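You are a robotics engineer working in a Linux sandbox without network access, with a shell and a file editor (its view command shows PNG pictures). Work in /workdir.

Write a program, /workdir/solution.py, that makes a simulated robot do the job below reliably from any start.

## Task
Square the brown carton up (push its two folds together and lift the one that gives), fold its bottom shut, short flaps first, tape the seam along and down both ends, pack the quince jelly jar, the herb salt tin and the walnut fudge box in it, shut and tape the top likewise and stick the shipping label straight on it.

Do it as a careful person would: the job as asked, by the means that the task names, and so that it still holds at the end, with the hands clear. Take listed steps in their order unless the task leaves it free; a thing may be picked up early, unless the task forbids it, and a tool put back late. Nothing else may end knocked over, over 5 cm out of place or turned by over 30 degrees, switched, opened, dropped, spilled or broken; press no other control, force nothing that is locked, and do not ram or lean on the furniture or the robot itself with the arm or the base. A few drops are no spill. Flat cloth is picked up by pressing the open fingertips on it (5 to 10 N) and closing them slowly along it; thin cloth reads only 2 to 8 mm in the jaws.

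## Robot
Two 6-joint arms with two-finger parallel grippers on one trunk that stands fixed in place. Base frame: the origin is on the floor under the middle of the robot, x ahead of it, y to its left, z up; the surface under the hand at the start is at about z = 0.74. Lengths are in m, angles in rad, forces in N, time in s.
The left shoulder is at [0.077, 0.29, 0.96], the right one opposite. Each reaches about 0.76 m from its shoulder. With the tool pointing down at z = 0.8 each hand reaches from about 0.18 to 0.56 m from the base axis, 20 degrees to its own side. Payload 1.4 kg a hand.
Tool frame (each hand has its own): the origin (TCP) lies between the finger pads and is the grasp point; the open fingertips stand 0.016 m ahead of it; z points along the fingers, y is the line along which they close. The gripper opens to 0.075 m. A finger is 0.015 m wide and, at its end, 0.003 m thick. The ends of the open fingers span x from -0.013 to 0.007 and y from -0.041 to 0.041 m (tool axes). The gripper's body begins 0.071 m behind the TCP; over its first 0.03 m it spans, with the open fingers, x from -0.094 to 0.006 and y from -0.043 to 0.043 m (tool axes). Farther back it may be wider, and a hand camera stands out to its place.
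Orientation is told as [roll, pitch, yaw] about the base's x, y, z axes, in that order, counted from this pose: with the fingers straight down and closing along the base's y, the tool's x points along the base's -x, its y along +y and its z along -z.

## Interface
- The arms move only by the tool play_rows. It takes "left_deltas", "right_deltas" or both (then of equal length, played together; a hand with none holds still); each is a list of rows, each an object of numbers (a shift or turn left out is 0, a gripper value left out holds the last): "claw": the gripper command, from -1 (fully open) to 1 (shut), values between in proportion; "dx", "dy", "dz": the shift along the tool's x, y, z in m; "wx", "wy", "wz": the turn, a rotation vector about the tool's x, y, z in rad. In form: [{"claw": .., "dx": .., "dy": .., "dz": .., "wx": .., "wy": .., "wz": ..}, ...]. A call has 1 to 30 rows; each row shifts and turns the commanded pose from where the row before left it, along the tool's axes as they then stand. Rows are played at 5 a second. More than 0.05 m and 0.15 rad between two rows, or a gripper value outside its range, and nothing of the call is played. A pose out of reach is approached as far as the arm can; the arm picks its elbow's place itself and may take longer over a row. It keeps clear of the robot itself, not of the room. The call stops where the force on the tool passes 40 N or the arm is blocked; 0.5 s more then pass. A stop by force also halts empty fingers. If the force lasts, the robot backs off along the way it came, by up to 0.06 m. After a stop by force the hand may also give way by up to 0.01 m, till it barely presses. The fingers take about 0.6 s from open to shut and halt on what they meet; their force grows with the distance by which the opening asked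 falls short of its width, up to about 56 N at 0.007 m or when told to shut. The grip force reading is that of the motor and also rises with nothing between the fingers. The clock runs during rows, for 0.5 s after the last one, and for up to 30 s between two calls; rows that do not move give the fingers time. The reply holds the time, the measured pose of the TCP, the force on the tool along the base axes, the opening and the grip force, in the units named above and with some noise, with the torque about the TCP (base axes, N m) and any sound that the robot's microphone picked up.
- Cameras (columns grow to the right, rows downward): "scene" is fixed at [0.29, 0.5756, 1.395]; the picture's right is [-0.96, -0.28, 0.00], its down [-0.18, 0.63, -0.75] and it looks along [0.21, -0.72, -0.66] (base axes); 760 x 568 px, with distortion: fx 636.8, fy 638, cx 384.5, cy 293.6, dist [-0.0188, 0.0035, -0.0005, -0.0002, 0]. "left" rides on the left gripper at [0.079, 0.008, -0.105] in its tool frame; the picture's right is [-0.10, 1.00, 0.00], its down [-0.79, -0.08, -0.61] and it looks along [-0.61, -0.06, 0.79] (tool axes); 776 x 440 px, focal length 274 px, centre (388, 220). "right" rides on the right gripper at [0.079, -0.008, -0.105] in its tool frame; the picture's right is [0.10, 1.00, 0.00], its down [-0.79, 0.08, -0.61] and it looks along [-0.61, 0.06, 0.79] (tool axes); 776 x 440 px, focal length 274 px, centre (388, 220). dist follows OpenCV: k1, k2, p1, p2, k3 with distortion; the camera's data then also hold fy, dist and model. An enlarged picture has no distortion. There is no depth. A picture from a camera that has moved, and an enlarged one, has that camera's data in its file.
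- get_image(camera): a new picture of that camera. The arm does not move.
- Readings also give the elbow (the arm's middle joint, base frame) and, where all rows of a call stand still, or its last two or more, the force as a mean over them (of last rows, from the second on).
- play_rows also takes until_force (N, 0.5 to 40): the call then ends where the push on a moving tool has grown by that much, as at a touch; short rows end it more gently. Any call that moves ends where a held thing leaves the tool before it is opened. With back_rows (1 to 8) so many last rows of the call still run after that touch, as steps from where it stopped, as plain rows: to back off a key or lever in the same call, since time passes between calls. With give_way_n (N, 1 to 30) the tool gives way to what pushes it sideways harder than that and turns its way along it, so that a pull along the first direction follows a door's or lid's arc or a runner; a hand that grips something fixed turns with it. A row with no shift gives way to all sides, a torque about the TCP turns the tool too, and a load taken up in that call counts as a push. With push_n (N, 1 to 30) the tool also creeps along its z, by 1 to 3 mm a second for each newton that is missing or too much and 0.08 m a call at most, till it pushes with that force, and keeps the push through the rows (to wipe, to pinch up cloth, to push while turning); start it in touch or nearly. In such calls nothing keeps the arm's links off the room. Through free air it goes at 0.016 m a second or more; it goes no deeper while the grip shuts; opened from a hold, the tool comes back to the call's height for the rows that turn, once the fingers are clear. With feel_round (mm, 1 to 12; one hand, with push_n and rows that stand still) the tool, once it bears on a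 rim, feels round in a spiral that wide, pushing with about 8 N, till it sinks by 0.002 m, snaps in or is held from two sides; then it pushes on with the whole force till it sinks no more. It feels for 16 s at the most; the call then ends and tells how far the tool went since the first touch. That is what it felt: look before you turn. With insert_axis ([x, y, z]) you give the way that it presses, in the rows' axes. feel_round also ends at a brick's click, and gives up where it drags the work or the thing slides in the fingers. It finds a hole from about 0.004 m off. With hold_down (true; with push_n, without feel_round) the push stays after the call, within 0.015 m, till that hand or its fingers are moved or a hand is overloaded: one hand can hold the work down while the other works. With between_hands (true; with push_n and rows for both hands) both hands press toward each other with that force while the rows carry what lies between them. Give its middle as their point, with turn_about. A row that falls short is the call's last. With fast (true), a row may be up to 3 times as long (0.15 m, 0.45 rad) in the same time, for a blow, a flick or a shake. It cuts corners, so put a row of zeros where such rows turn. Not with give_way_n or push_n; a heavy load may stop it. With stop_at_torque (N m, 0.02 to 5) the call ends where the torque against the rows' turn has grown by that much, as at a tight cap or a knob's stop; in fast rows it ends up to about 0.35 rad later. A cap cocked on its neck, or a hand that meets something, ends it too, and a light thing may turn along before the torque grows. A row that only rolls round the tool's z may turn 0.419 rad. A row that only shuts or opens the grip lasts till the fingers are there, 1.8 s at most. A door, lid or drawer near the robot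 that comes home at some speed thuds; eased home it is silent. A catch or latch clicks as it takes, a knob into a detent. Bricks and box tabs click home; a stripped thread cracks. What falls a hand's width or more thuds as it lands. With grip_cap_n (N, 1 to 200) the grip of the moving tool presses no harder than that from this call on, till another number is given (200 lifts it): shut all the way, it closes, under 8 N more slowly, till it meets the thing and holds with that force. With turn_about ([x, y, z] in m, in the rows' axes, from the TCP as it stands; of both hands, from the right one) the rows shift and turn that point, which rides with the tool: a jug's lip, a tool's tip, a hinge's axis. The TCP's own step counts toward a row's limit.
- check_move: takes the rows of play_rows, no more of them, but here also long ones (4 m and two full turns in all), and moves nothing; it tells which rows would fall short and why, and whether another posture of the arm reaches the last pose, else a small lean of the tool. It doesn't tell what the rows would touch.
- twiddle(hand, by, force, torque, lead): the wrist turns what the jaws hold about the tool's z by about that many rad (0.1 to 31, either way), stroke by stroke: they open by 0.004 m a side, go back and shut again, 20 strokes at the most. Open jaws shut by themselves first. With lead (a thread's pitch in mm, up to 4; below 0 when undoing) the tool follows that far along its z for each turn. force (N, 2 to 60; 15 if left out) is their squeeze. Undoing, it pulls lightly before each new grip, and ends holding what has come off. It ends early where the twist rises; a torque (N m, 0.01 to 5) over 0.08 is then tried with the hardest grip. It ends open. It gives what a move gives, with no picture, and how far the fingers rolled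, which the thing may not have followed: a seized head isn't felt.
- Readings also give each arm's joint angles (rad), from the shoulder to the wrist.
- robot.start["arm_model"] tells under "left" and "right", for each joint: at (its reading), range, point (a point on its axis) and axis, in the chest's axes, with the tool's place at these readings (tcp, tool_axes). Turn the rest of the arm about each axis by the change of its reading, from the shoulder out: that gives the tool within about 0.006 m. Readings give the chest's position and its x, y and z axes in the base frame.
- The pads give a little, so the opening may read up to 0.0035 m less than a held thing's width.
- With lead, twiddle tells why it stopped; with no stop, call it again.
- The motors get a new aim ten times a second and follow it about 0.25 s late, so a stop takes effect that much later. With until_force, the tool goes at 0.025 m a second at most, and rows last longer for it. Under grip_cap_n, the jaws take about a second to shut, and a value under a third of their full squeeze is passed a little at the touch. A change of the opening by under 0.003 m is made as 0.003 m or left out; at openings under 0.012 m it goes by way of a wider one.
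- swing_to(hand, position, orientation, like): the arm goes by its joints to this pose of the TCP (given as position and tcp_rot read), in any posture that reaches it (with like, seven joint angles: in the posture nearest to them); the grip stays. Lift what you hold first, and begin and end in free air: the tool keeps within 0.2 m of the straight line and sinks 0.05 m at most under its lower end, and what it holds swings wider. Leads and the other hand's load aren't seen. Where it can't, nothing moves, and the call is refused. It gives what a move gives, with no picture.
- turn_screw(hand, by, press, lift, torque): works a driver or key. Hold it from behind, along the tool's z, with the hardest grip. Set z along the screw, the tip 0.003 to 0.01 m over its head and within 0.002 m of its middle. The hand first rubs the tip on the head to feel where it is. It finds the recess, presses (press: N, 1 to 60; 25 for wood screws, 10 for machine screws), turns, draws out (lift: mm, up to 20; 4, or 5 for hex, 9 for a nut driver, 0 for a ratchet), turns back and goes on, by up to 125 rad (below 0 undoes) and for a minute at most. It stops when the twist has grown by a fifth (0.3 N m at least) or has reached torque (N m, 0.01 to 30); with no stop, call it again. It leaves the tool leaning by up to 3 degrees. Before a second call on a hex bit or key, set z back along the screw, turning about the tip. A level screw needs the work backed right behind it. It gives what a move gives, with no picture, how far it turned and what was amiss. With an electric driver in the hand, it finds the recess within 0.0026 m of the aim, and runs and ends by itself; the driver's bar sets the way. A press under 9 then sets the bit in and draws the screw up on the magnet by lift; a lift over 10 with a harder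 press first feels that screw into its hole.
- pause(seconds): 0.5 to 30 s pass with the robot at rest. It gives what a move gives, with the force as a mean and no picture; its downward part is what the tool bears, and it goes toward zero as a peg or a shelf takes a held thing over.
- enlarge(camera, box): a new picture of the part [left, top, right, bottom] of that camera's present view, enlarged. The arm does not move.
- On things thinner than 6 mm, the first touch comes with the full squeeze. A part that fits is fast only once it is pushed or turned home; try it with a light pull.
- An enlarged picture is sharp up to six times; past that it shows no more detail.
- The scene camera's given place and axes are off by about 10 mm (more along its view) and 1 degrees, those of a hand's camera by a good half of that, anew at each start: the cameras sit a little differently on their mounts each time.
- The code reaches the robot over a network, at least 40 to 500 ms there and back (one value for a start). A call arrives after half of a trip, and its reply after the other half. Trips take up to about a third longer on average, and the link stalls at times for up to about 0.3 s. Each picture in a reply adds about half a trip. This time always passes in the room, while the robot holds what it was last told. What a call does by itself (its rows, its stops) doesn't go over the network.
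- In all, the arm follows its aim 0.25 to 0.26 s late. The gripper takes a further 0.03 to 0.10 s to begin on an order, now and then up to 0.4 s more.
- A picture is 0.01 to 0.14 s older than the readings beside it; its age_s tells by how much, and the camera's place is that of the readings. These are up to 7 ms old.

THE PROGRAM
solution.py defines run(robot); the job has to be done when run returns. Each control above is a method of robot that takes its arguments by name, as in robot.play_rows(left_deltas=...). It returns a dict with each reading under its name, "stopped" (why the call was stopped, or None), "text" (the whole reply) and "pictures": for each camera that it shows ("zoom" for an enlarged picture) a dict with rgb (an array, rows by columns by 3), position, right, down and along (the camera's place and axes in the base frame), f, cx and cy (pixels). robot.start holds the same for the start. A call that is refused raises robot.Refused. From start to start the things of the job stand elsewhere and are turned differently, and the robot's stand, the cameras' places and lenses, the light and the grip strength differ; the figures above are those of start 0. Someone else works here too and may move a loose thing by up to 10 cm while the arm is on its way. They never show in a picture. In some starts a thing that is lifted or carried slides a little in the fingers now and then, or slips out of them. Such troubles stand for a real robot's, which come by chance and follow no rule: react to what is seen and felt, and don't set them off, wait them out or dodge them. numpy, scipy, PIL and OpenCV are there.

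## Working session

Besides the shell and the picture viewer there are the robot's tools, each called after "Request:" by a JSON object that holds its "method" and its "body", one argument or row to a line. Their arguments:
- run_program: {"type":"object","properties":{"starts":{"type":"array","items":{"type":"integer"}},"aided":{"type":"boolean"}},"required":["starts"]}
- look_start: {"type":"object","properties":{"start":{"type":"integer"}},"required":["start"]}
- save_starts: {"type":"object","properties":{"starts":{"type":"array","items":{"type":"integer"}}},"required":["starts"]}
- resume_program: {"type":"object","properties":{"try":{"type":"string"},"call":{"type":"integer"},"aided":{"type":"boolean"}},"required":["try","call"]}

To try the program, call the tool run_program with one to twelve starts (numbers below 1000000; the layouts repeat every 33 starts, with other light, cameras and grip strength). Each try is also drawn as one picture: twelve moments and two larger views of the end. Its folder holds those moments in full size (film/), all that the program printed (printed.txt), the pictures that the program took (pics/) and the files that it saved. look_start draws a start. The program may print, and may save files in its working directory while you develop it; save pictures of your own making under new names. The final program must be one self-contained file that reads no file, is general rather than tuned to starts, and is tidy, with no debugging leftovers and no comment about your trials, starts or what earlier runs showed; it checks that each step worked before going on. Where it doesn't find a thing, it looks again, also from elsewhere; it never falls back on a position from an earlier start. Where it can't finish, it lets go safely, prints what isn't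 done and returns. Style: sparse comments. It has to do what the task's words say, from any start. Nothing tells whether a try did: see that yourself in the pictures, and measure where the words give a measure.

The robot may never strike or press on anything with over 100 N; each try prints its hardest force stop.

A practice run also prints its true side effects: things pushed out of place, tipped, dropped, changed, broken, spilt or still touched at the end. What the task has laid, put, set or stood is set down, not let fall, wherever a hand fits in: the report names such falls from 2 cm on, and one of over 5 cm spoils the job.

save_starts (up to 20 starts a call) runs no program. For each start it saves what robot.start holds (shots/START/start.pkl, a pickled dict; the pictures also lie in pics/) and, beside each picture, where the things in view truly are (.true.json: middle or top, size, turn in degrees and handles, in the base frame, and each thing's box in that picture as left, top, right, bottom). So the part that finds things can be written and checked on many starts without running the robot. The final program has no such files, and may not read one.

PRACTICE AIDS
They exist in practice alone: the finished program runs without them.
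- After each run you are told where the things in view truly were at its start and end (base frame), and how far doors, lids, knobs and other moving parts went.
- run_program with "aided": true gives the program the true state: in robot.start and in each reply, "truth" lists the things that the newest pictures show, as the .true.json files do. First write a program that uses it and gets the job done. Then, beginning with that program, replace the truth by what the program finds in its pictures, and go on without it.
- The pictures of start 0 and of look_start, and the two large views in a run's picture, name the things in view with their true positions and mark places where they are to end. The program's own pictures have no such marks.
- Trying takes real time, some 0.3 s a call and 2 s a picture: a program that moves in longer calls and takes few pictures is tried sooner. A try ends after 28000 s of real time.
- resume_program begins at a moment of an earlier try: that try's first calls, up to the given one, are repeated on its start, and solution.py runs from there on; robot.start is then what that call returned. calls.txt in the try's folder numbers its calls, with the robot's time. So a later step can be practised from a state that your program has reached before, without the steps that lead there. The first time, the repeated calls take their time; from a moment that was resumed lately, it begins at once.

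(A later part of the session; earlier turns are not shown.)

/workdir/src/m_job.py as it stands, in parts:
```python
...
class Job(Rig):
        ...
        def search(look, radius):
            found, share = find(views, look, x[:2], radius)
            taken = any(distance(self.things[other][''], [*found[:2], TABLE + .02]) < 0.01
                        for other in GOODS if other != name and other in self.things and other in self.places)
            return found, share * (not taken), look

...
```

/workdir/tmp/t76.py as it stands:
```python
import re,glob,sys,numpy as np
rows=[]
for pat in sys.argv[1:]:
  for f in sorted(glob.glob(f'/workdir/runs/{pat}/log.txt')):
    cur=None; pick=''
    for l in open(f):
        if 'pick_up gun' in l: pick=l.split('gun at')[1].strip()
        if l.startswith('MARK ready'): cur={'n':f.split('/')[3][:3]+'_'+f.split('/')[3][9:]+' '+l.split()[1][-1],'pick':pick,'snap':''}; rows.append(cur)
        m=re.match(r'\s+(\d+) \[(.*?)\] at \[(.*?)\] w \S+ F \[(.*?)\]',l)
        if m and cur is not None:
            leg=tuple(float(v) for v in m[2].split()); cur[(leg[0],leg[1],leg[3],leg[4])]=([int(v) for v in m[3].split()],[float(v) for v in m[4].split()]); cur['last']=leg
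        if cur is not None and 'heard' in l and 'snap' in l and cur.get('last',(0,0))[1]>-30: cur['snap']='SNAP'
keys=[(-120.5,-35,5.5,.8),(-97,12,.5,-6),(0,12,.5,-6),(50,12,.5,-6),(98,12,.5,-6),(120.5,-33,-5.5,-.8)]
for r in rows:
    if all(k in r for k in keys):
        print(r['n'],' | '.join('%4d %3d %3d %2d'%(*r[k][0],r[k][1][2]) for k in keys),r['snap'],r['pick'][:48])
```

```bash
cd /workdir; cat dev/lab.py | sed -n 1,260p | cut -c1-220; cat tmp/lab_solution.py; python tmp/t76.py '104_*' | cut -c1-220
```

```text
"""Development harness: loads src/*.py, adds truth-based looking, marks and prints."""
import os, sys, glob, pickle, time
for _f in sorted(glob.glob('/workdir/src/[a-z]_*.py')): exec(compile(open(_f).read(), _f, 'exec'))
np.set_printoptions(precision=3, suppress=True, linewidth=220)
DRY = bool(os.environ.get('DRY')); deg = np.degrees
def mm(v): return np.round(np.asarray(v)*1000).astype(int)
def true_carton(things):
    """Carton from one picture's truth."""
    t = {x['name'].replace('brown carton ', ''): x for x in things}
    w = [v['now'] if 'back' not in k else 180-v['now'] for k, v in t.items() if k.endswith('wall')]
    if not w: return None
    c = Carton(np.eye(4), rad(w[0])); P = []; Q = []; A = []; B = []
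    for k, v in t.items():
        s = k.split()
        if k == 'brown carton': P.append(EZ*CARD/2); Q.append(v['centre'])
        elif s[-1] == 'wall':
            W, L = c.wall(s[0]); P.append(apply(W, [L/2, 0, -CARD/2])); Q.append(v['centre']); A.append(-EY); B.append(v['axis'])
        elif s[-1] == 'flap':
            F = c.flap(s[0], s[1], 0); P.append(F[:3, 3]); Q.append(v['pivot']); A.append(F[:3, 0]); B.append(v['axis']); c.flaps[s[0], s[1]] = rad(v['now'])
    P, Q = np.array(P), np.array(Q); R = Rotation.align_vectors(np.r_[Q-Q.mean(0), np.array(B)*.07], np.r_[P-P.mean(0), np.array(A)*.07])[0].as_matrix()
    c.frame = pose(R, Q.mean(0)-R@P.mean(0)); return c
def describe(c):
    R = c.frame[:3, :3]
    return (f"mid={mm(c.middle())} x={R[:,0].round(2)} y={R[:,1].round(2)} wall={deg(c.angle):.1f} " +
            ' '.join(f'{k[0][0]}{k[1][0]}={deg(a):.0f}' for k, a in sorted(c.flaps.items(), key=lambda a: a[0][::-1]) if abs(a) > .03))
def why(arm, H, stages, P, grace=0.):
    for F, S, *f in stages:
        q, m = arm.solve(F@H); lean = leaning(arm.hand, q, f[0])-q if f else 0.; d = {k: arm.clearance(q[None], P, {k: v}, grace, .03, lean)[0] for k, v in S.items()}; k = min(d, key=d.get)
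        print(f'     p={mm((F@H)[:3,3])} z={(F@H)[:3,2].round(2)} q={q.round(2)} m={m:.2f} {k} {d[k]*1000:.0f}')
def canon(c, packed=None):
    """True carton relabelled so that its upper end is 'bottom' and x points to the left."""
    if abs(c.frame[2,1])<.7: return c
    M=c.middle(); R=c.frame[:3,:3]; fl=dict(c.flaps); ang=c.angle; sw={'front':'back','back':'front','left':'right','right':'left','top':'bottom','bottom':'top'}
    if R[2,1]>0: R=R@rx(np.pi); ang=np.pi-ang; fl={(sw[n] if n in('front','back') else n,sw[e]):a for (n,e),a in fl.items()}
    if R[1,0]<0: R=R@ry(np.pi); fl={(sw[n],e):a for (n,e),a in fl.items()}
    n=Carton(pose(R),ang,fl); return n.but(shift(M-n.middle())@n.frame)

NAMES={'box':'walnut fudge box','jar':'quince jelly jar','tin':'herb salt tin','gun':'red tape gun','label':'shipping label'}
OPT=dict(cheat=False,debug=True,quiet=False,roller=1)
def _getstate(v): return {k:x for k,x in v.__dict__.items() if k!='colour'}
def _setstate(v,d):
    v.__dict__.update(d); red,green,blue=np.log(cv2.GaussianBlur(v.rgb.astype(np.float32),(0,0),.6)+4).transpose(2,0,1)
    v.colour=np.dstack([red-green,green-blue,(red+green+blue)/3]); v.colour[~v.free]=np.nan
View.__getstate__=_getstate; View.__setstate__=_setstate
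def caller(k=2): return sys._getframe(k).f_code.co_name
def cdiff(c,t):
    d=logr(c.frame[:3,:3]@t.frame[:3,:3].T); fl=[f'{k[0][0]}{k[1][0]}{deg(c.flaps.get(k,0)-a):+.0f}' for k,a in t.flaps.items() if abs(c.flaps.get(k,0)-a)>.1]
    e=(c.middle()-t.middle())*1000; bad=np.linalg.norm(e)>6 or np.linalg.norm(d)>.06 or abs(c.angle-t.angle)>.08
    return f"err={e.round(1)} rot={deg(d).round(1)} wall{deg(c.angle-t.angle):+.1f} {' '.join(fl)}",bad
class Lab(Job):
    def __init__(s, robot):
        s.n=0; s.t=0; s.truth={}; s.tc=None; s.M=np.eye(4); s.fits=[]; s.take(robot.start); Job.__init__(s,robot)
    def take(s,r):
        if r.get('truth') and not DRY:
            for t in r['truth']: s.truth[t['name']]=t
            s.tc=true_carton(r['truth']) or s.tc
    def true(s): return canon(s.tc.but(s.M@s.tc.frame))
    def true_place(s,name):
        t=s.truth[NAMES[name]]; return s.M@planar(*t['centre'][:2],rad(t['yaw']+90*(name=='label')))
    def call(s,name,**k):
        r=Job.call(s,name,**k); s.n+=1; s.take(r)
        if name=='play_rows' and not DRY:
            with open('joints.pkl','ab') as f:
                for h,a in s.arms.items():
                    if h+'_deltas' in k: q=ik(h,a.read)[0]; pickle.dump(dict(n=s.n,hand=h,cmd=ik(h,a.command)[0],read=q,aim=a.angles(a.aim),at=a.joints(),give=a.give(q,a.push),lag=a.lag,push=a.push,weight=a.weight,rows=l
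        if OPT.get('w') and name=='play_rows' and 'right_deltas' in k: print('    w',s.n,caller(4),caller(3),len(k['right_deltas']),r['right_width'],r['right_grip_force'],mm(s['right'].now()[:3,3]))
        if any('out of reach' in k for k in r): print('  SHORT',s.n,caller(4),caller(5),[k for k in r if 'out of reach' in k][0][:150])
        if 'left_position' in r:
            s.r=r; s.t=r['time']; extra=[l for l in r['text'].split('\n') if l.strip() and not l.startswith(('time','left_','right_','chest','left joints','right joints','stops so far'))]
            if extra: print('  TEXT',s.n,' / '.join(extra)[:200])
        return r
    def play(s,paths,jaws=None,pushes=None,**o):
        if DRY:
            out={}
            for h,p in paths.items():
                a=s[h]; q=a.angles(np.array(p[::2]+p[-1:])); P=np.vstack([hand_points(np.ravel((jaws or {}).get(h,a.jaws))[-1]),a.load])
                push=np.reshape((pushes or {}).get(h,a.push),(-1,3))[-1]; lean=np.zeros(q.shape); lean[-1]=a.give(q[-1],push)
                for k,v in s.solids(None if len(paths)==2 else h,['carton']).items():
                    if k not in('table','load') and (d:=a.clearance(q,P[:len(P)-len(a.load)*k.startswith('told')],{k:v},lean=lean).min())<.003 and not (k.split()[0] in NAMES and k.split()[0]==getattr(s,'cur',0)): out[h[0
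            if len(paths)==2:
                d=min(s['right'].clearance(s['right'].angles(paths['right'][min(i,len(paths['right'])-1)])[None],s['right'].points(),s['left'].solids(paths['left'][min(i,len(paths['left'])-1)],s['left'].jaws))[0] for i i
                if d<.005: out['arms']=int(d*1000)
            f=sys._getframe(1)
            while f.f_code.co_name in('move','press','grip','settle','together','play'): f=f.f_back
            if out: print('  CLOSE',f.f_code.co_name,f.f_lineno,out)
        Job.play(s,paths,jaws,pushes,**o)
        if DRY:
            for h,w in (jaws or {}).items():
                if np.ravel(w)[-1]==0:
                    f=sys._getframe(1); W=.002
                    while f:
                        if f.f_code.co_name=='pick_up': W=GRIPS[f.f_locals['name']][0]
                        f=f.f_back
                    s[h].width=s.robot.w[h]=W
    def survey(s):
        if not DRY:
            Job.survey(s); print('  found',*[f"{k} {mm((s.places[k]-s.true_place(k))[:2,3])}" for k in NAMES if NAMES[k] in s.truth],'table',mm(s.table[:2,3]),deg(heading(s.table[:3,0])).round(),s.width,len(s.things['oth
        L=pickle.load(open('/workdir/dev/layouts.pkl','rb'))[s.robot.n]; s.believe(Carton(L['carton'],FLAT)); s.table,s.width,s.things['others']=L['table']
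        for k in NAMES: s.note(k,L[k])
        R=np.random.default_rng(s.robot.n+100*int(os.environ.get('SEED',0)))
        for h in HANDS:
            if os.environ.get('SEED'):
                o=rad(np.clip(R.normal(size=6)*[.3,.3,.4,4,1.8,3.3],-7.5,7.5)); s[h].adjust(o,shift(fk(h,PLAIN)[:3,3]-fk(h,PLAIN+o)[:3,3]+R.normal(size=3)*.003))
            s.robot.T[h]=s[h].read=ASIDE[h]; s[h].aim=s[h].tool(s[h].joints()); s[h].sync()
        if os.environ.get('SEED'): print('off',*[deg(s[h].offsets[3:5]).round().astype(int) for h in HANDS])
    def debug_cal(s,x,a,b):
        t=s.truth['brown carton']; s.M=planar(*x[-3:])@inv(planar(*t['centre'][:2],rad(t['yaw'])))
        print(f'  cal {np.median(abs(a)):.2f} {np.median(abs(b)):.2f}',*[f'{deg(y[:6]).round(1)} {mm(y[12:17])}' for y in np.split(x[:-3],2)],'flat',mm(x[-3:-1]),deg(x[-1]).round(),'off',mm(x[-3:-1]-t['centre'][:2]),(deg
    def see(s,name,hand,**k):
        s.cur=name
        if DRY:
            if k: s.visit(hand,s.places[name][:3,3]+EZ*.04,[.4,0,-1],.22)
            return s.places[name]
        s.truth.pop(NAMES[name],None); before=s.places[name]; s.seen=[]
        try: G=Job.see(s,name,hand,**k)
        finally: pickle.dump((s.seen,name,before,s.true_place(name) if NAMES[name] in s.truth else None),open(f'see_{s.n:03}.pkl','wb'))
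        if NAMES[name] in s.truth:
            T=s.true_place(name); print(f'[{s.n} {s.t:.0f}s] {caller()} {name} at',mm(G[:2,3]),'moved',mm((G-before)[:2,3]),'err',((G-T)[:2,3]*1000).round(1),deg(wrap(heading(G[:3,0])-heading(T[:3,0]),SYMMETRY[name] or 1
        return G
    def view(s,*a,**k):
        if DRY: return None
        v=Job.view(s,*a,**k); s.seen=getattr(s,'seen',[])[-7:]+[v]; return v
    def debug_fit(s,views,guesses,radius,c,share,error):
        s.fits.append(f"{''.join(v.camera[0] for v in views)}:{share:.2f}/{error*1000:.1f}"); s.last=(views,guesses,radius)
    def see_carton(s,*guesses,**k):
        if DRY: s.believe(guesses[0]); return s.carton
        who=caller(3) if caller() in('review','confirm') else caller(); who+='?'*(caller()=='confirm')
        s.fits=[]
        try: c=Job.see_carton(s,*guesses,**k)
        except Failed:
            if not OPT['cheat']: raise
            c=guesses[0]
        finally: pickle.dump((*s.last,s.true()),open(f'fit_{s.n:03}.pkl','wb'))
        t=s.true(); text,bad=cdiff(c,t); print(f'[{s.n} {s.t:.0f}s]',who,describe(t),'|',text,*s.fits,'BAD'*int(bad))
        if bad and OPT['cheat']:
            g=min(guesses,key=lambda g:gap(g.frame,t.frame)[1]+abs(g.angle-t.angle)); s.believe(g.but(t.frame,t.angle if g.angle!=FLAT else None,{k:a for k,a in t.flaps.items() if g.flaps.get(k)!=np.pi/2}))
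        return s.carton
    def debug(s,tag):
        if tag.startswith('HITCH'): print(f'[{s.n} {s.t:.0f}s]',tag); assert not DRY,tag
        if DRY or not OPT['debug']: return
        s.call('get_image',camera='scene'); c=s.true(); F=c.lid() if abs(c.frame[2,1])>.7 else c.frame
        print(f'[{s.n} {s.t:.0f}s] ({tag})',describe(c),*[f"{h[0]}:{mm(apply(inv(F)@s[h].now(),s[h].point))} e={mm(F[:3,:3].T@(apply(s[h].now(),s[h].point)-apply(s[h].aim,s[h].point)))}" for h in HANDS])
    def debug_roller(s,lid,H,place,along,up):
        if DRY or not OPT['roller']: return
        R=s['right']; G=R.now()@inv(H); r=s.r; t=''
        if OPT['roller']>1:
            s.truth.pop(NAMES['gun'],None); s.call('get_image',camera='scene'); g=s.truth.get(NAMES['gun'])
            if g:
                L=s.true().lid(); c,h=apply(s.M,g['centre']),apply(s.M,g['handles'][0]); Q=Rotation.align_vectors([h-c,G[:3,2]],[[-.094,-.017,0],EZ],[np.inf,1])[0].as_matrix()
                t=f"true {mm(apply(inv(L),c+Q@(ROLLER-[0,0,.029])))} slip {deg(logr(G[:3,:3].T@Q)).round(0)} tilt {g['tilt']} lid {mm((inv(lid)@L)[:3,3])}"
        print(f"   {s.n} {np.array([*place,along,up])} at {mm(apply(inv(lid)@G,ROLLER))} w {R.width*1000:.1f} F {(lid[:3,:3].T@r['right_force']).round(0)}",t)
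    def debug_hold(s,view,T,H,x,share,width):
        print(f'  hold {s.n}',mm((inv(BACKHAND)@H)[:3,3]),(x*[1000,1000,57.3]).round(1),f'{share:.2f} w {width*1000:.1f} {s["right"].width*1000:.1f} roller',mm(apply(H@inv(slid(H,x)),ROLLER)-ROLLER)); pickle.dump((view,T
    def debug_tape(s,views,F,lengths):
        print('  tape',''.join(v.camera[0] for v in views),tape_cover(views,F,lengths)); pickle.dump((views,F,lengths,s.true()),open(f'tape_{s.n:03}_{len(lengths)}_{lengths[0]*1000:.0f}.pkl','wb'))
    def debug_label(s,views,L,x,share,errors):
        t=s.truth.get(NAMES['label']); print('  label',''.join(v.camera[0] for v in views),(x*[1000,1000,57,1000,57,57]).round(1),f'{share:.2f}',(errors[:3]*[1000,1000,57]).round(1),'true',mm(apply(s.M,t['centre'])-L[:3,
        pickle.dump((views,L),open(f'label_{s.n:03}.pkl','wb'))
    def mark(s,name):
        if not DRY: pickle.dump({k:v for k,v in s.__dict__.items() if k not in('robot','seen','last','r')},open(f'mark_{name}.pkl','wb')); print('MARK',name,'call',s.n)
def describe(c):
    R=c.frame[:3,:3]
    return (f"{mm(c.middle())} yaw={deg(heading(R[:,0])):.0f} up={R[2,1]:.2f} wall={deg(c.angle):.1f} "+' '.join(f'{k[0][0]}{k[1][0]}={deg(a):.0f}' for k,a in sorted(c.flaps.items(),key=lambda a:a[0][::-1]) if abs(a)>.05
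_best_of=Limb.best_of
def best_of(arm,options,*a,**k):
    i,m=_best_of(arm,options,*a,**k); f=sys._getframe(1)
    if (f.f_code.co_name=='select' or (f.f_code.co_name=='choose' and f.f_locals['spread'] is None)) and m<(.45 if OPT["quiet"] else OPT.get("low",.5)):
        T=a[0][0][0]@(options[i] if np.ndim(options)==3 else options[0,i]); print(f"  low {arm.hand[0]} {f.f_locals['what']}: m={m:.2f} z={T[:3,2].round(2)}")
        if m<OPT.get('why',.2) and np.ndim(options)==3 and not OPT['quiet']: why(arm,options[i],a[0],a[1],a[4] if len(a)>4 else 0.)
    return i,m
Limb.best_of=best_of
if DRY: short_of_flap=lambda *a:.004
def start(robot,steps,mark=None):
    if not DRY: sys.stdout=open('log.txt','w',buffering=1)
    if mark:
        g=Lab.__new__(Lab); g.__dict__.update(pickle.load(open(f'/workdir/runs/{mark}.pkl','rb'))); g.robot=robot
        if DRY: robot.T={h:g[h].command for h in HANDS}; robot.w={h:g[h].width for h in HANDS}
    else: g=Lab(robot)
    for k in steps:
        try:
            g.expect()
            if callable(k): k(g)
            else: STEPS[k][1](g); g.mark(f's{k}')
        except Failed as e:
            print('FAILED',k,e)
            if DRY and not OPT['quiet']: raise
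            break
    return g
if DRY:
    taped=lambda rig: [rig.travel(**{h:view_pose(rig,h,apply(rig.carton.lid(),[w*.1085,0,-.025]),-w*rig.carton.lid()[:3,0]-.7*EZ,.26)}) or rig.travel(**{h:b}) for h,w,b in (('right',-1,rig['right'].aim),('left',1,rig['le
    see_label=lambda rig,L,loose:(np.eye(4),1)
    see_hold=lambda rig,H:H
    Arm.realign=lambda s:None
    _now=Arm.now; Arm.now=lambda s: s.aim if hasattr(s,'aim') else _now(s)
def torques(g,F):
    for h in HANDS:
        a=g[h]; qc=ik(h,a.command)[0]; qr=ik(h,a.read)[0]; R=F[:3,:3].T
        print(f'     {h[0]} cmd-read',mm(qc-qr),'ff',mm(a.give(qr,a.push)),'lag',a.lag.round(1),'miss',mm(a.angles(a.aim)-a.joints()),'F',(R@g.r[h+'_force']).round(0))
import sys; sys.path.insert(0,'/workdir/dev')
from lab import *
def run(robot): start(robot,range(11))
104_220 0 -127  -2 -27 -9 |  -87   1  12  1 |    6  -5  14  4 |   50  -8  16  4 |   97  -4  16  0 |  119   3 -33 -2  [ 354 -661] moved [-3  0] err [ 3.7 -2.7] 1.1 ti
104_220 1 -127  -4 -28 -7 |  -88  -5  17  5 |    4  -9  19  3 |   50 -11  21  5 |   98  -9  20  2 |  122  -1 -35 -1  [ 352 -664] moved [-1 -1] err [ 4.2 -3.3] 1.7 ti
104_230 0 -123  -1 -33 -7 |  -87   0  12  4 |    8  -4  11  5 |   53  -4  12  4 |  100  -3  11 -1 |  122  -1 -35  0  [ 355 -660] moved [-4 -2] err [-0.4 -2.2] 0.4 ti
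104_230 1 -121  -4 -32 -8 |  -91   1  12  4 |    5  -2  11  2 |   50  -4  12  4 |   98  -5  12  2 |  117   1 -33 -1  [ 360 -658] moved [ 0 -2] err [ 0.6 -1.7] 0.5 ti
104_233 0 -122  -2 -30 -7 |  -87   1  11  3 |    4   0   8  4 |   50   0   8  4 |   95   1   7  0 |  119   1 -30 -2  [ 355 -656] moved [-5  0] err [ 2.1 -1.5] 0.9 ti
104_233 1 -120  -5 -31 -8 |  -86   0  11  2 |    8  -2   8  2 |   54  -4   9  3 |  100  -2   8  0 |  119   1 -34 -1  [ 361 -654] moved [-1 -2] err [ 2.7 -1.6] 0.9 ti
104_234 0 -119  -2 -32 -7 |  -86  -1  11  5 |    7  -3   9  4 |   53  -4  10  2 |  100  -2   9 -1 |  114   5 -31 -1  [ 374 -659] moved [-7 -1] err [ 1.7 -0.5] 1.0 ti
104_234 1 -119  -4 -33 -7 |  -86  -1  12  4 |    7  -3   9  2 |   53  -3  10  5 |   99  -2  10  0 |  120   2 -33 -1  [ 376 -658] moved [ 0 -1] err [ 2.7 -0.3] 1.0 ti
104_235 0 -123  -3 -28 -7 |  -86   2  11  3 |    6  -3  11  4 |   49  -4  13  3 |   94  -1  11  0 |  117   1 -31 -2  [ 349 -699] moved [-12   1] err [-1.2 -1. ] 1.0 
104_235 1 -124  -2 -30 -8 |  -87   1  12  4 |    4  -3  11  4 |   49  -3  13  4 |   93   0  13  2 |   92  28 -22 -1  [ 353 -699] moved [ 0 -1] err [-0.7 -1.5] 0.6 ti
104_235 1 -125  -8 -29 -8 |  -86  -2  12  4 |    4  -2  11  2 |   54  -2  12  3 |   97  -4  13  4 |  117   1 -31 -1  [ 360 -655] moved [-9  2] err [-1.6 -0.6] 1.3 ti
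104_236 0 -121  -3 -30 -8 |  -90  -2  13  2 |    7  -3  11  4 |   52  -3  12  4 |   98  -1  11 -1 |  120   3 -34 -1  [ 355 -668] moved [-4  0] err [ 2.1 -2.7] 1.5 ti
104_236 1 -121  -5 -30 -8 |  -86  -3  14  4 |    2   1  12  3 |   47   1  13  3 |   95   2  12  1 |  121   3 -33  0 SNAP [ 356 -667] moved [-1 -2] err [ 2.4 -3.8] 1.0 ti
104_236 1 -120  -6 -29 -8 |  -88  -5  14  5 |    1  -2  12  2 |   46  -1  13  4 |   94   0  12  0 |  121   0 -35 -2  [ 366 -665] moved [-1 -3] err [ 2.1 -3.6] 0.8 ti
104_236 1 -121  -5 -31 -9 |  -89  -4  14  4 |    4  -2  12  3 |   52  -4  12  4 |   99  -4  11  0 |  120   0 -32 -1  [ 371 -664] moved [-1 -2] err [ 2.3 -3.2] 1.3 ti
104_238 0 -124  -3 -28 -8 |  -88   0  11  3 |    8  -3  10  3 |   53  -4  11  3 |  119  -4  -2 -5 |  113   6 -29 -2  [ 358 -657] moved [-2  1] err [-0.9 -0.9] -0.1 t
104_238 1 -123  -5 -29 -7 |  -84   0  11  4 |    8  -2  10  2 |   54  -4  11  4 |  103  -5  11  0 |  118   5 -31  0  [ 355 -654] moved [ 0 -1] err [-0.4 -1.5] -0.2 t
104_240 0 -122  -4 -29 -8 |  -87  -2  13  5 |    6  -5  12  4 |   50  -8  13  5 |   97  -4  11  1 |  120  -2 -31 -1  [ 356 -664] moved [-6 -2] err [ 3.  -4.8] 0.9 ti
104_240 1 -122  -4 -31 -8 |  -87  -4  13  3 |    4  -6  12  2 |   51  -8  14  5 |   98  -4  12  0 |  120   1 -34 -1  [ 358 -663] moved [-1 -1] err [ 3.5 -5.2] 1.1 ti
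104_241 0 -120  -4 -31 -9 |  -85   0  12  2 |    8  -3  11  3 |   55  -5  12  3 |  102  -3  11 -2 |  121   0 -30 -1  [ 372 -663] moved [-3 -2] err [-1.6 -2.1] 0.7 ti
104_241 1 -120  -5 -30 -8 |  -85  -1  12  3 |    8  -3  11  1 |   54  -5  12  4 |  102  -2  12  1 |  119   1 -32 -1  [ 372 -665] moved [ 0 -2] err [-1.7 -2.3] 0.9 ti
104_242 0 -120  -4 -30 -8 |  -87   2  11  3 |    7  -3   9  4 |   50  -3  11  3 |   97  -2   9 -2 |  120  -1 -32 -1  [ 354 -663] moved [-7 -2] err [ 1.  -3.1] 0.4 ti
104_242 1 -120  -3 -32 -7 |  -86  -1  11  5 |    6   0   9  2 |   52  -3  11  4 |   97   0  10  0 |  120   1 -31 -2  [ 355 -664] moved [ 1 -1] err [ 1.8 -2.2] 0.3 ti
104_242 1 -120  -6 -31 -7 |  -89  -5  13  5 |    7  -6  10  2 |   51  -6  12  5 |   97  -4  11  1 |  120  -1 -33 -1  [ 354 -665] moved [ 0 -2] err [ 1.3 -2.8] 0.7 ti
104_243 0 -122  -1 -34 -8 |  -87  -2  12  2 |    7  -6  11  4 |   54  -5  12  4 |  101  -3  12 -1 |  119   2 -30 -1  [ 359 -658] moved [-2  1] err [-3.   0.2] 0.8 ti
104_243 1 -122  -2 -31 -7 |  -87  -1  12  3 |    3  -3  11  3 |   52  -6  12  5 |   99  -2  12  1 |  119   0 -32 -1  [ 358 -660] moved [-2 -2] err [-2.8  0.2] -0.1 t
104_244 0 -123  -3 -31 -7 |  -87  -3  12  5 |    9  -4  11  3 |   56  -5  12  4 |  108  -6  10 -4 |  115   4 -31 -2  [ 354 -661] moved [-6  0] err [-1.2 -0.7] 0.4 ti
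104_244 1 -122  -5 -30 -8 |  -88  -6  13  3 |    7  -4  12  4 |   53  -4  12  4 |  100  -4  12  0 |  120   3 -33  0  [ 355 -659] moved [-1 -1] err [-1.9 -0.5] 0.8 ti
```

```bash
cd /workdir; python - <<'E'
import re,glob
rows=[]
for f in sorted(glob.glob('runs/09*/log.txt')+glob.glob('runs/10*/log.txt')+glob.glob('runs/089*/log.txt')):
    for l in open(f):
        if '(cut)' in l:
            m=re.search(r'l:\[\s*(-?\d+)\s+(-?\d+)\s+(-?\d+)\]',l)
            rows.append((f.split('/')[1],*map(int,m.groups()),' 866]' in l or ' 867]' in l))
import numpy as np
A=np.array([r[1:4] for r in rows]); print(len(A),np.median(A,0),np.percentile(A,[5,95],axis=0))
for r in rows:
    if r[3]<0 or abs(r[2]+60)>8 or abs(r[1]-57)>14: print(r)
E
grep -n "^LONG\|^SHORT\|LONG, \|^CARD\|^TIP" src/*.py; sed -n '/^class Rig/,$p' src/c_rig.py
```

```text
138 [ 59. -59.   6.] [[ 53. -64.   2.]
 [ 65. -55.  11.]]
('101_start229', 63, -69, 5, True)
('104_start235', 111, -76, -40, False)
src/b_arm.py:9:TIP = np.array([0.003, 0.0, 0.016])
src/d_things.py:3:LONG, SHORT, CARD, FLAP = 0.21, 0.145, 0.0035, 0.0735
src/d_things.py:8:SHORTS = (('right', 'bottom'), ('left', 'bottom'))
src/g_seeing.py:4:CARDBOARD, LIT_CARDBOARD = (1, 4.4, .6), (0, 1.5, 1.2)
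class Rig:
    """Both arms, and the solids that they have to keep clear of."""

    def __init__(self, robot):
        self.robot = robot
        self.arms = {hand: Arm(hand, robot.start) for hand in HANDS}
        self.things, self.sounds = {}, []
        self.scene, self.scene_fix = robot.start['pictures']['scene'], np.eye(4)

    def __getitem__(self, hand):
        return self.arms[hand]

    def call(self, name, **arguments):
        reply = getattr(self.robot, name)(**arguments)
        if 'left_position' in reply:
            for arm in self.arms.values():
                arm.note(reply)
        self.sounds += re.findall(r'\b(?:rip|snap)\b', reply['text'])
        return reply

    def solids(self, hand=None, without=(), **more):
        """All known solids; with a hand, those of the other arm too."""
        solids = dict(FIXTURES)
        for thing, parts in {**self.things, **more}.items():
            if thing not in without:
                solids.update({f'{thing} {name}': part for name, part in parts.items()})
        if hand:
            other = self[other_of(hand)]
            solids.update(arm_solids(other.hand, other.angles(other.aim), other.jaws, other.footing))
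            solids.update(told(arm_solids(other.hand, ik(other.hand, other.command)[0], other.jaws)))
            if len(other.load):
                solids['load'] = box(other.aim, other.load.min(0), other.load.max(0))
        return solids

    def view(self, camera, around=None, margin=0.002):
        """A new picture. That of the scene is enlarged to the part that holds the given points."""
        if camera == 'scene':
            size = np.array(self.scene['rgb'].shape[1::-1])
            middle, half = size / 2, size / 2
            if around is not None:
                Y = apply(inv(self.scene_fix @ camera_pose(self.scene)), around)
                pixels = Y[:, :2] / Y[:, 2:] * self.scene['f'] + [self.scene['cx'], self.scene['cy']]
                half = half * np.clip((np.ptp(pixels, axis=0) / size).max(), 0.25, 1)
                middle = np.clip((pixels.min(0) + pixels.max(0)) / 2, half, size - half)
            corners = [int(v) for v in np.r_[middle - half, middle + half]]
            data = self.call('enlarge', camera=camera, box=corners)['pictures']['zoom']
            T = self.scene_fix @ camera_pose(data)
        else:
            data, arm = self.call('get_image', camera=camera)['pictures'][camera], self[camera]
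            arm.read = camera_pose(data) @ inv(arm.lens)
            T = arm.now() @ arm.mount @ arm.lens
        return View(camera, data, T, self.blockers(T[:3, 3], margin))

    def blockers(self, eye, margin=0.002):
        """The solids of the robot that may stand in a camera's way."""
        solids = []
        for hand, arm in self.arms.items():
            body = arm_solids(hand, arm.joints(), arm.width, arm.footing, np.linspace(.016, -.06, 12))
            solids += grown(body, margin).values()
            if len(arm.load):
                solids.append(box(arm.now(), arm.load.min(0), arm.load.max(0)))
        return [solid for solid in solids if distance(solid, eye) > 0.012]

    def play(self, paths, jaws=None, pushes=None, late=False, **options):
        """Follows a pose a row with each hand, while its push goes over to the one given."""
        count = max(map(len, paths.values()))
        pushes = {hand: push if np.ndim(push) == 2 else np.linspace(self[hand].push, push, count + 1)[1:]
                  for hand, push in (pushes or {}).items()}
        for hand, path in paths.items():
            need(self[hand].solve(np.array(path))[1].min() > -0.02, f'the {hand} hand cannot reach')
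        jaws = {hand: np.atleast_1d(widths) for hand, widths in (jaws or {}).items()}
        for hand, widths in jaws.items():
            self[hand].jaws = widths[-1]
        first = 0
        while first < count:
            rows, states = {hand + '_deltas': [] for hand in paths}, [{hand: self[hand].state() for hand in paths}]
            for i in range(first, min(count, first + 30)):
                for hand, path in paths.items():
                    arm = self[hand]
                    if hand in pushes:
                        arm.push = pushes[hand][min(i, len(pushes[hand]) - 1)]
                    row = arm.row(path[min(i, len(path) - 1)])
                    if hand in jaws and (not late or i >= len(path) - 4):
                        row['claw'] = float(np.clip(1 - 2 * jaws[hand][min(i, len(jaws[hand]) - 1)] / OPEN, -1, 1))
                    rows[hand + '_deltas'].append(row)
                states.append({hand: self[hand].state() for hand in paths})
            reply = self.call('play_rows', **rows, **options)
            if reply['stopped']:
                first += self.stopped(reply['stopped'], states, jaws)
                count = max(count, first + 2)
            else:
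                first += self.played(reply['text'], states)
            need(not any(arm.lost_load() for arm in self.arms.values()), 'a thing slipped out of the fingers')

    def played(self, text, states):
        """How many rows were played: one that falls short is the last, and it may only do so by a little."""
        shorts = re.findall(r'(\w+) hand out of reach.*?row (\d+).*?short by ([\d.]+) m and ([\d.]+) rad', text)
        row = min((int(found[1]) for found in shorts), default=len(states) - 1)
        for hand, state in states[row].items():
            self[hand].restore(state)
        for hand, _, *short in shorts:
            arm, before, short = self[hand], states[row - 1][hand][0], np.array(short, float)
            missed = short @ [1, .1] / (np.dot(gap(arm.command, before), [1, .1]) + 1e-9)
            arm.command = between(arm.command, before, min(1, missed))
            if (short > [0.025, 0.14]).any():
                arm.aim = arm.now()
                raise Failed(f'the {hand} hand fell short')
        return row

    def stopped(self, reason, states, jaws):
        """The row to go on from, if all that stopped the call was that something touched by both fingers left them."""
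        found = re.search(r'row (\d+) \((\w+) hand\): the held thing left', reason)
        if found and self[found[2]].held:
            self[found[2]].held_width = np.inf
        elif found and not any(self[hand].push.any() for hand in HANDS if hand not in states[0]):
            arm, row = self[found[2]], int(found[1])
            if not len(arm.load) and (arm.hand in jaws or arm.jaws > 0.001):
                for hand, state in states[row].items():
                    self[hand].restore((self[hand].read, *state[1:]))
                return row
        for arm in self.arms.values():
            arm.sync()
        raise Failed(f'the arm was stopped ({reason})')

    def move(self, step=0.035, turn=0.11, jaws=None, pushes=None, **goals):
        """Straight moves through the given pose or poses of each hand."""
        paths = {hand: timed([self[hand].aim, *np.reshape(goal, (-1, 4, 4))], step, turn)
                 for hand, goal in goals.items()}
        self.play(paths, jaws, pushes)

    def together(self, goals, step=0.015, turn=0.09, jaws=None, pushes=None):
        """Like move, with the fingertips of both hands passing their poses at the same times."""
        ways = {hand: [T @ shift(TIP) for T in (self[hand].aim, *np.reshape(goal, (-1, 4, 4)))]
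                for hand, goal in goals.items()}
        lengths = np.max([[max(d / step, a / turn) for d, a in map(gap, way, way[1:])] for way in ways.values()], 0)
        ends = np.r_[0, np.cumsum(lengths + 1e-6)]
        clock = [T[0, 3] for T in timed([np.eye(4), shift(EX * ends[-1])], 1, 1)]
        places = np.minimum(np.interp(clock, ends, np.arange(len(ends))), len(lengths) - 1e-9)
        self.play({hand: [between(way[int(t)], way[int(t) + 1], t % 1) @ shift(-TIP) for t in places]
                   for hand, way in ways.items()}, jaws, pushes)

    def press(self, rows=4, **pushes):
        self.play({hand: [self[hand].aim] * rows for hand in pushes}, pushes=pushes)

    def grip(self, hand, width, rows=1, **options):
        self.play({hand: [self[hand].aim] * rows}, {hand: width}, **options)

    def path_to(self, hand, goal, jaws, solids):
        arm = self[hand]
        q, margin = arm.solve(goal)
        need(margin > 0, f'the {hand} hand cannot reach')
        points = np.vstack([arm.points(), hand_points(jaws)[:2 * len(FINGER)]])
        corners = route(arm, arm.angles(arm.aim), q, points, solids)
        need(corners, f'no free way for the {hand} hand')
        steps = [a + (b - a) * t for a, b in zip(corners, corners[1:]) for t in np.arange(12) / 12]
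        return timed(list(arm.tool(np.array(steps + [q]))), 0.042, 0.13)

    def travel(self, jaws=None, without=(), **goals):
        """Takes the hands to their goals round all that is known, together where that is safe."""
        jaws = jaws or {}
        if len(goals) == 2:
            paths = {hand: self.path_to(hand, goal, jaws.get(hand, self[hand].jaws), self.solids(None, without))
                     for hand, goal in goals.items()}
            if self.apart(paths):
                self.sweep(paths, jaws)
                return
        for hand, goal in goals.items():
            path = self.path_to(hand, goal, jaws.get(hand, self[hand].jaws), self.solids(hand, without))
            self.sweep({hand: path}, jaws)

    def sweep(self, paths, jaws):
        self.play(paths, {hand: jaws[hand] for hand in paths if hand in jaws}, dict.fromkeys(paths, 0 * EZ), late=True)
        for hand, path in paths.items():
            if len(path) > 4 and gap(self[hand].now(), self[hand].aim)[0] < 0.03:
                self[hand].realign()

    def apart(self, paths):
        arm = self['right']
        for i in range(max(map(len, paths.values()))):
            left, right = (paths[hand][min(i, len(paths[hand]) - 1)] for hand in HANDS)
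            if arm.clearance(arm.angles(right)[None], arm.points(), self['left'].solids(left, OPEN))[0] < 0.025:
                return False
        return True

    def settle(self, *hands, tries=3, within=0.0022):
        """Takes out what friction has left of the way to the aim."""
        need(max(gap(self[h].now(), self[h].aim)[0] for h in hands) < 0.025, 'a hand is held up')
        for _ in range(tries):
            off = [h for h in hands if (np.array(gap(self[h].now(), self[h].aim)) > [within, 0.015]).any()]
            for arm in map(self.arms.get, off):
                miss = arm.angles(arm.aim) - arm.joints()
                onward = np.sign(miss) * arm.lag > 0.9
                large = np.abs(miss) > np.where(onward, 0.003, 0.004)
                arm.trim = np.where(large, np.where(onward, arm.trim + 0.65 * miss, -0.3 * miss), arm.trim)
                arm.lag = np.where(large, np.sign(miss), arm.lag)
            if off:
                self.play({hand: [self[hand].aim] * 2 for hand in off})


def other_of(hand):
    return 'left' if hand == 'right' else 'right'
```

View /workdir/runs/104_start235/film.png

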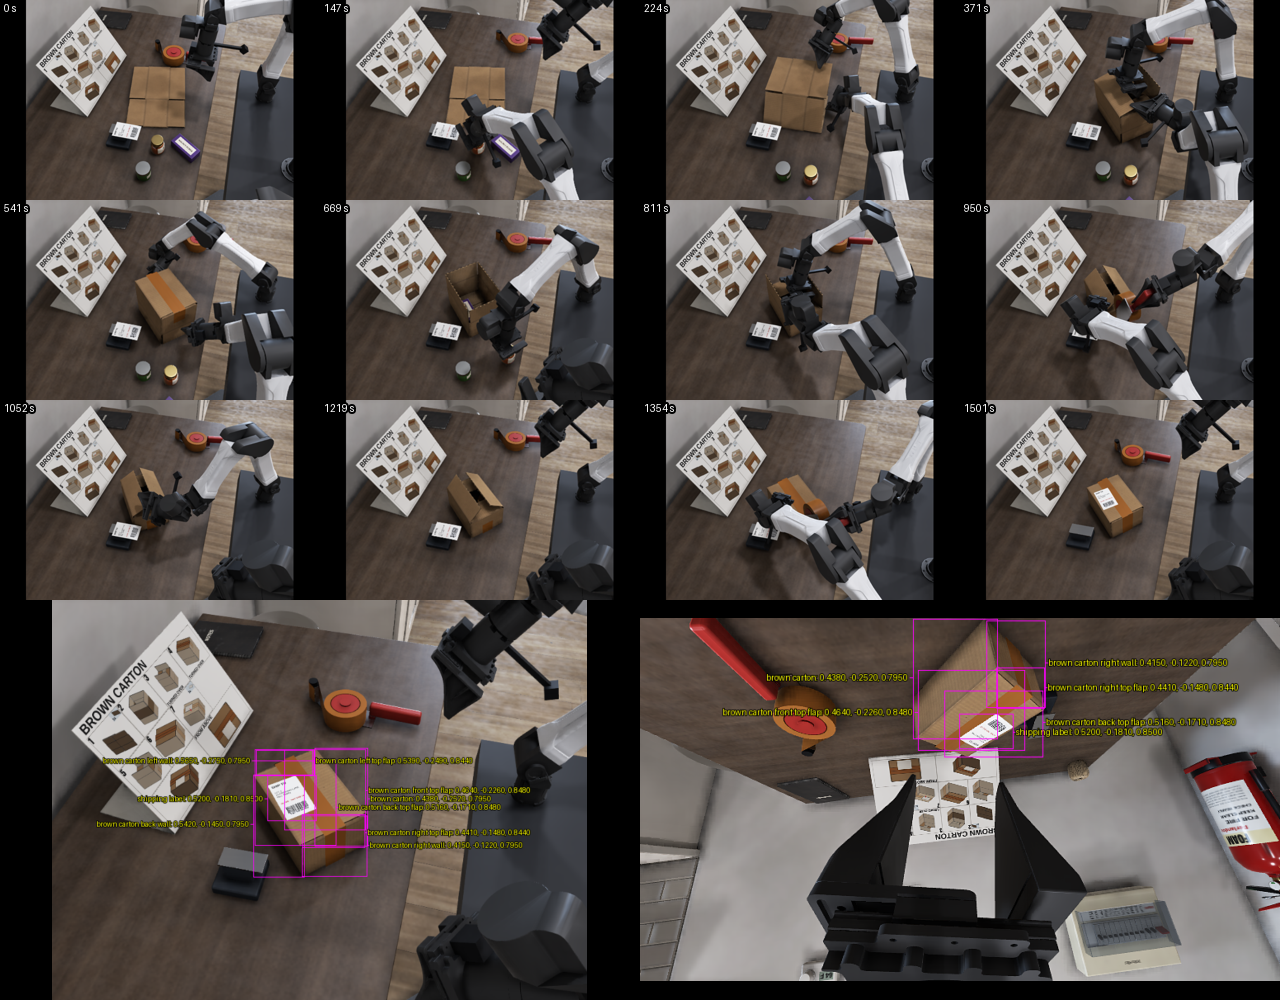

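```bash
cd /workdir; sed -n 172,212p runs/104_start242/log.txt | cut -c1-200; echo; sed -n 60,104p runs/104_start235/log.txt | cut -c1-120; cat tmp/t41.py
```

```text
  hold 584 [-1  0 -3] [-2.7 -0.  -0.1] 0.67 w 21.7 21.7 roller [3 0 1]
  hold 587 [-4  0 -3] [-5.2 -0.6 -0.4] 0.69 w 21.7 21.7 roller [5 0 3]
MARK ready1 call 588
   589 [-135.  -48.   84.    0.    0.] at [-136    0  -47] w 21.7 F [-6. -3. -5.] 
   590 [-120.5  -48.    84.     1.5    0. ] at [-117   -1  -48] w 21.7 F [-6. -3. -3.] 
   591 [-120.5  -48.    84.     5.5    0.5] at [-121   -3  -46] w 21.7 F [-9. -1. -4.] 
   592 [-120.5  -35.    84.     5.5    0.8] at [-120   -3  -32] w 21.7 F [-5.  0. -7.] 
   593 [-120.5  -24.    84.     5.5    0.7] at [-120   -3  -21] w 21.7 F [-4. -0. -8.] 
   594 [-120.5  -14.    84.     5.5    0.5] at [-120   -4  -12] w 21.7 F [-5.  0. -8.] 
   595 [-120.5  -14.    84.     1.5    0.5] at [-115   -2  -12] w 21.7 F [-1.  1. -8.] 
   596 [-118.5    6.    84.     1.5    0.3] at [-105    1    6] w 21.7 F [ 0. -0. -7.] 
   597 [-110.     9.    83.     1.5   -0.5] at [-90  -1   9] w 21.7 F [-5. -3. -1.] 
   598 [-110.     8.4   82.     2.7   -5. ] at [-84  -4  12] w 21.7 F [-6. -2.  4.] 
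   599 [-110.     9.    82.     1.    -0.5] at [-87   0   9] w 21.7 F [-3. -1. -4.] 
   600 [-97.  13.  80.   1.   0.] at [-84  -2  13] w 21.7 F [-5. -2. -2.] 
   601 [-97.   12.   80.    0.5  -6. ] at [-86  -1  11] w 21.7 F [-3. -2.  5.] 
   602 [-70.   12.   74.    0.5  -6. ] at [-70   0  10] w 21.7 F [-5. -3.  4.] 
   608 [ 0.  12.  56.   0.5 -6. ] at [6 0 9] w 21.7 F [-1. -3.  2.] 
   609 [50.  12.  48.   0.5 -6. ] at [52 -3 11] w 21.7 F [-1. -1.  4.] 
   610 [98.  12.  43.   0.5 -6. ] at [97  0 10] w 21.7 F [-3.  2.  0.] 
   611 [100.   12.   42.    0.5  -2. ] at [103  -2   9] w 21.7 F [-1.  0.  1.] 
   612 [110.    8.4  42.    0.   -1.5] at [116  -3   1] w 21.7 F [-2.  2. -4.] 
   613 [110.    8.4  42.   -1.8  -5. ] at [120   6 -12] w 21.7 F [-0.  1. -3.] 
   614 [111.   9.  41.   0.  -1.] at [120  -1  -2] w 21.7 F [-0.  1. -3.] 
   615 [121.5   3.   39.    0.   -0.3] at [126  -3   0] w 21.7 F [ 0. -0. -2.] 
   616 [120.5 -13.   35.   -1.   -0.3] at [122   0 -16] w 21.7 F [ 1. -0. -1.] 
   617 [120.5 -13.   35.   -5.5  -0.6] at [120  -2 -11] w 21.7 F [ 4.  0. -2.] 
   618 [120.5 -23.   31.   -5.5  -0.8] at [120   1 -23] w 21.7 F [ 5. -0. -1.] 
   619 [120.5 -33.   30.   -5.5  -0.8] at [120   1 -31] w 21.7 F [ 5. -1. -2.] 
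  TEXT 620 heard: rip
   620 [120.5 -43.   30.   -5.5  -0.8] at [119   3 -40] w 21.7 F [ 5. -1. -0.] 
   621 [120.5 -46.   38.   -4.5  -0.3] at [120  -1 -42] w 21.7 F [ 7. -4. -5.] 
   622 [120.5 -46.   44.   -4.5  -0.3] at [121   0 -46] w 21.7 F [ 6.  1. -7.] 
  TEXT 623 heard: snap
   623 [120.5 -46.   50.   -4.5  -0.3] at [123   0 -46] w 21.7 F [ 6.  0. -8.] 
   624 [120.5 -46.   50.    0.    0. ] at [122   1 -46] w 21.7 F [-0. -1. -7.] 
   625 [145.5 -46.   50.    0.    0. ] at [147   0 -48] w 21.7 F [-3.  5. -6.] 
[626 967s] (cut) [ 481 -202  795] yaw=132 up=-1.00 wall=91.1 bb=53 fb=90 lb=90 rb=90 l:[ 54 -61   6] e=[-5  1  6] r:[149  -4 -45] e=[ 1  0 -2]
[629 971s] (lifted) [ 481 -202  795] yaw=133 up=-1.00 wall=91.1 bb=53 fb=53 lb=88 rb=88 l:[ 67 -74  35] e=[-3  1  5] r:[149  -5 -44] e=[ 1 -1 -1]
[631 975s] (left gone) [ 481 -202  795] yaw=133 up=-1.00 wall=91.1 bb=53 fb=53 lb=88 rb=88 l:[ 512 -127  269] e=[1 3 4] r:[150  -6 -43] e=[ 2 -1 -1]
[638 991s] put_down gun at [ 354 -663] moved [-1  1] err [ 1.1 -1.2] 0.8 tilt 0 1

MARK ready0 call 272
   273 [-135.  -48.   84.    0.    0.] at [-135   -1  -44] w 21.8 F [-5. -2. -2.] 
   274 [-120.5  -48.    84.     1.5    0. ] at [-119   -2  -45] w 21.8 F [-7. -1. -2.] 
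  TEXT 275 heard: rip
   275 [-120.5  -48.    84.     5.5    0.5] at [-124   -3  -44] w 21.8 F [-10.  -1.  -3.] 
  TEXT 276 heard: rip
   276 [-120.5  -35.    84.     5.5    0.8] at [-123   -3  -28] w 21.8 F [-5.  1. -7.] 
  TEXT 277 heard: rip
   277 [-120.5  -24.    84.     5.5    0.7] at [-124   -3  -18] w 21.8 F [-4.  2. -7.] 
   278 [-120.5  -14.    84.     5.5    0.5] at [-124   -4   -8] w 21.8 F [-1.  3. -8.] 
   279 [-120.5  -14.    84.     1.5    0.5] at [-119   -3   -6] w 21.8 F [ 3.  2. -8.] 
   280 [-118.5    6.    84.     1.5    0.3] at [-110   -1    8] w 21.8 F [ 5.  4. -7.] 
  TEXT 281 heard: rip
   281 [-110.     9.    83.     1.5   -0.5] at [-93  -2  10] w 21.8 F [-5. -3. -0.] 
  TEXT 282 heard: rip
   282 [-110.     8.4   82.     2.7   -5. ] at [-84  -1  12] w 21.8 F [-4. -1.  4.] 
   283 [-110.     9.    82.     1.    -0.5] at [-87   1   9] w 21.8 F [ 1.  2. -6.] 
   284 [-97.  13.  80.   1.   0.] at [-86  -3  18] w 21.8 F [-5. -3. -1.] 
   285 [-97.   12.   80.    0.5  -6. ] at [-86   2  11] w 21.8 F [-2. -1.  3.] 
  TEXT 286 heard: rip
   286 [-70.   12.   74.    0.5  -6. ] at [-69   2  10] w 21.8 F [-3. -2.  3.] 
  TEXT 292 heard: rip
   292 [ 0.  12.  56.   0.5 -6. ] at [ 6 -3 11] w 21.8 F [-1. -3.  4.] 
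  TEXT 293 heard: rip
   293 [50.  12.  48.   0.5 -6. ] at [49 -4 13] w 21.8 F [-2.  0.  3.] 
  TEXT 294 heard: rip
   294 [98.  12.  43.   0.5 -6. ] at [94 -1 11] w 21.8 F [-3.  3. -0.] 
   295 [100.   12.   42.    0.5  -2. ] at [102  -5  10] w 21.8 F [-1.  0.  0.] 
   296 [110.    8.4  42.    0.   -1.5] at [117  -5   0] w 21.8 F [-2.  3. -6.] 
   297 [110.    8.4  42.   -1.8  -5. ] at [118   1  -8] w 21.8 F [-1.  2. -4.] 
   298 [111.   9.  41.   0.  -1.] at [117  -3   0] w 21.8 F [-1. -1. -2.] 
   299 [121.5   3.   39.    0.   -0.3] at [125  -4   0] w 21.8 F [-0. -0. -2.] 
   300 [120.5 -13.   35.   -1.   -0.3] at [120  -1 -14] w 21.8 F [-0. -0. -2.] 
  TEXT 301 heard: rip
   301 [120.5 -13.   35.   -5.5  -0.6] at [117  -3  -9] w 21.8 F [ 4. -1. -3.] 
  TEXT 302 heard: rip
   302 [120.5 -23.   31.   -5.5  -0.8] at [117   0 -24] w 21.8 F [ 4. -0. -2.] 
   303 [120.5 -33.   30.   -5.5  -0.8] at [117   1 -31] w 21.8 F [ 3. -1. -2.] 
  TEXT 304 heard: rip
   304 [120.5 -43.   30.   -5.5  -0.8] at [117   2 -40] w 21.8 F [ 5. -1. -1.] 
  TEXT 305 heard: rip
   305 [120.5 -46.   38.   -4.5  -0.3] at [117  -2 -39] w 21.8 F [ 4.  0. -7.] 
   306 [120.5 -46.   44.   -4.5  -0.3] at [118  -1 -40] w 21.8 F [ 4. -0. -7.] 
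  TEXT 307 heard: rip, snap
   307 [120.5 -46.   50.   -4.5  -0.3] at [119  -2 -41] w 21.8 F [ 5.  0. -7.] 
import sys,glob; sys.path.insert(0,'/workdir/dev')
from lab import *
import lab
rows=[]; 
for run in sorted(glob.glob(sys.argv[1])):
    out=[]; ims=[]
    for f in sorted(glob.glob(run+'/tape_*_6_*.pkl')):
        views,F,lengths,c=pickle.load(open(f,'rb'))
        way=1 if lengths[0]<-.01 else -1
        d=np.arange(2,80,1)/1000; L=way*(d-.025)
        along,across=np.meshgrid(L,(-.055,.055,-.008,0,.008)); P=apply(F,np.stack([along,across,0*along],-1)); best=None
        for v in views:
            k=unit(v.eye-F[:3,3])@F[:3,2]
            if k>.3:
                red=v.read(v.tinted((1,0,0),1),P); r=np.nanmean(red[2:],0)-np.fmin(*red[:2])
                if np.isfinite(r).mean()>.9:
                    s=np.nancumsum(r-np.nanmedian(r[8:25])/2); q=k/v.pixel_size(F[:3,3])
                    if best is None or q>best[0]: best=(q,d[s.argmax()]*1000,v.camera[0],np.nanmedian(r[8:25]))
        out.append(f"{f.split('_')[2]}{'near' if way>0 else 'far'}:"+(f'{best[1]:.0f}{best[2]}' if best and best[3]>.12 else '?'))
    print(run[-8:],*out)
```

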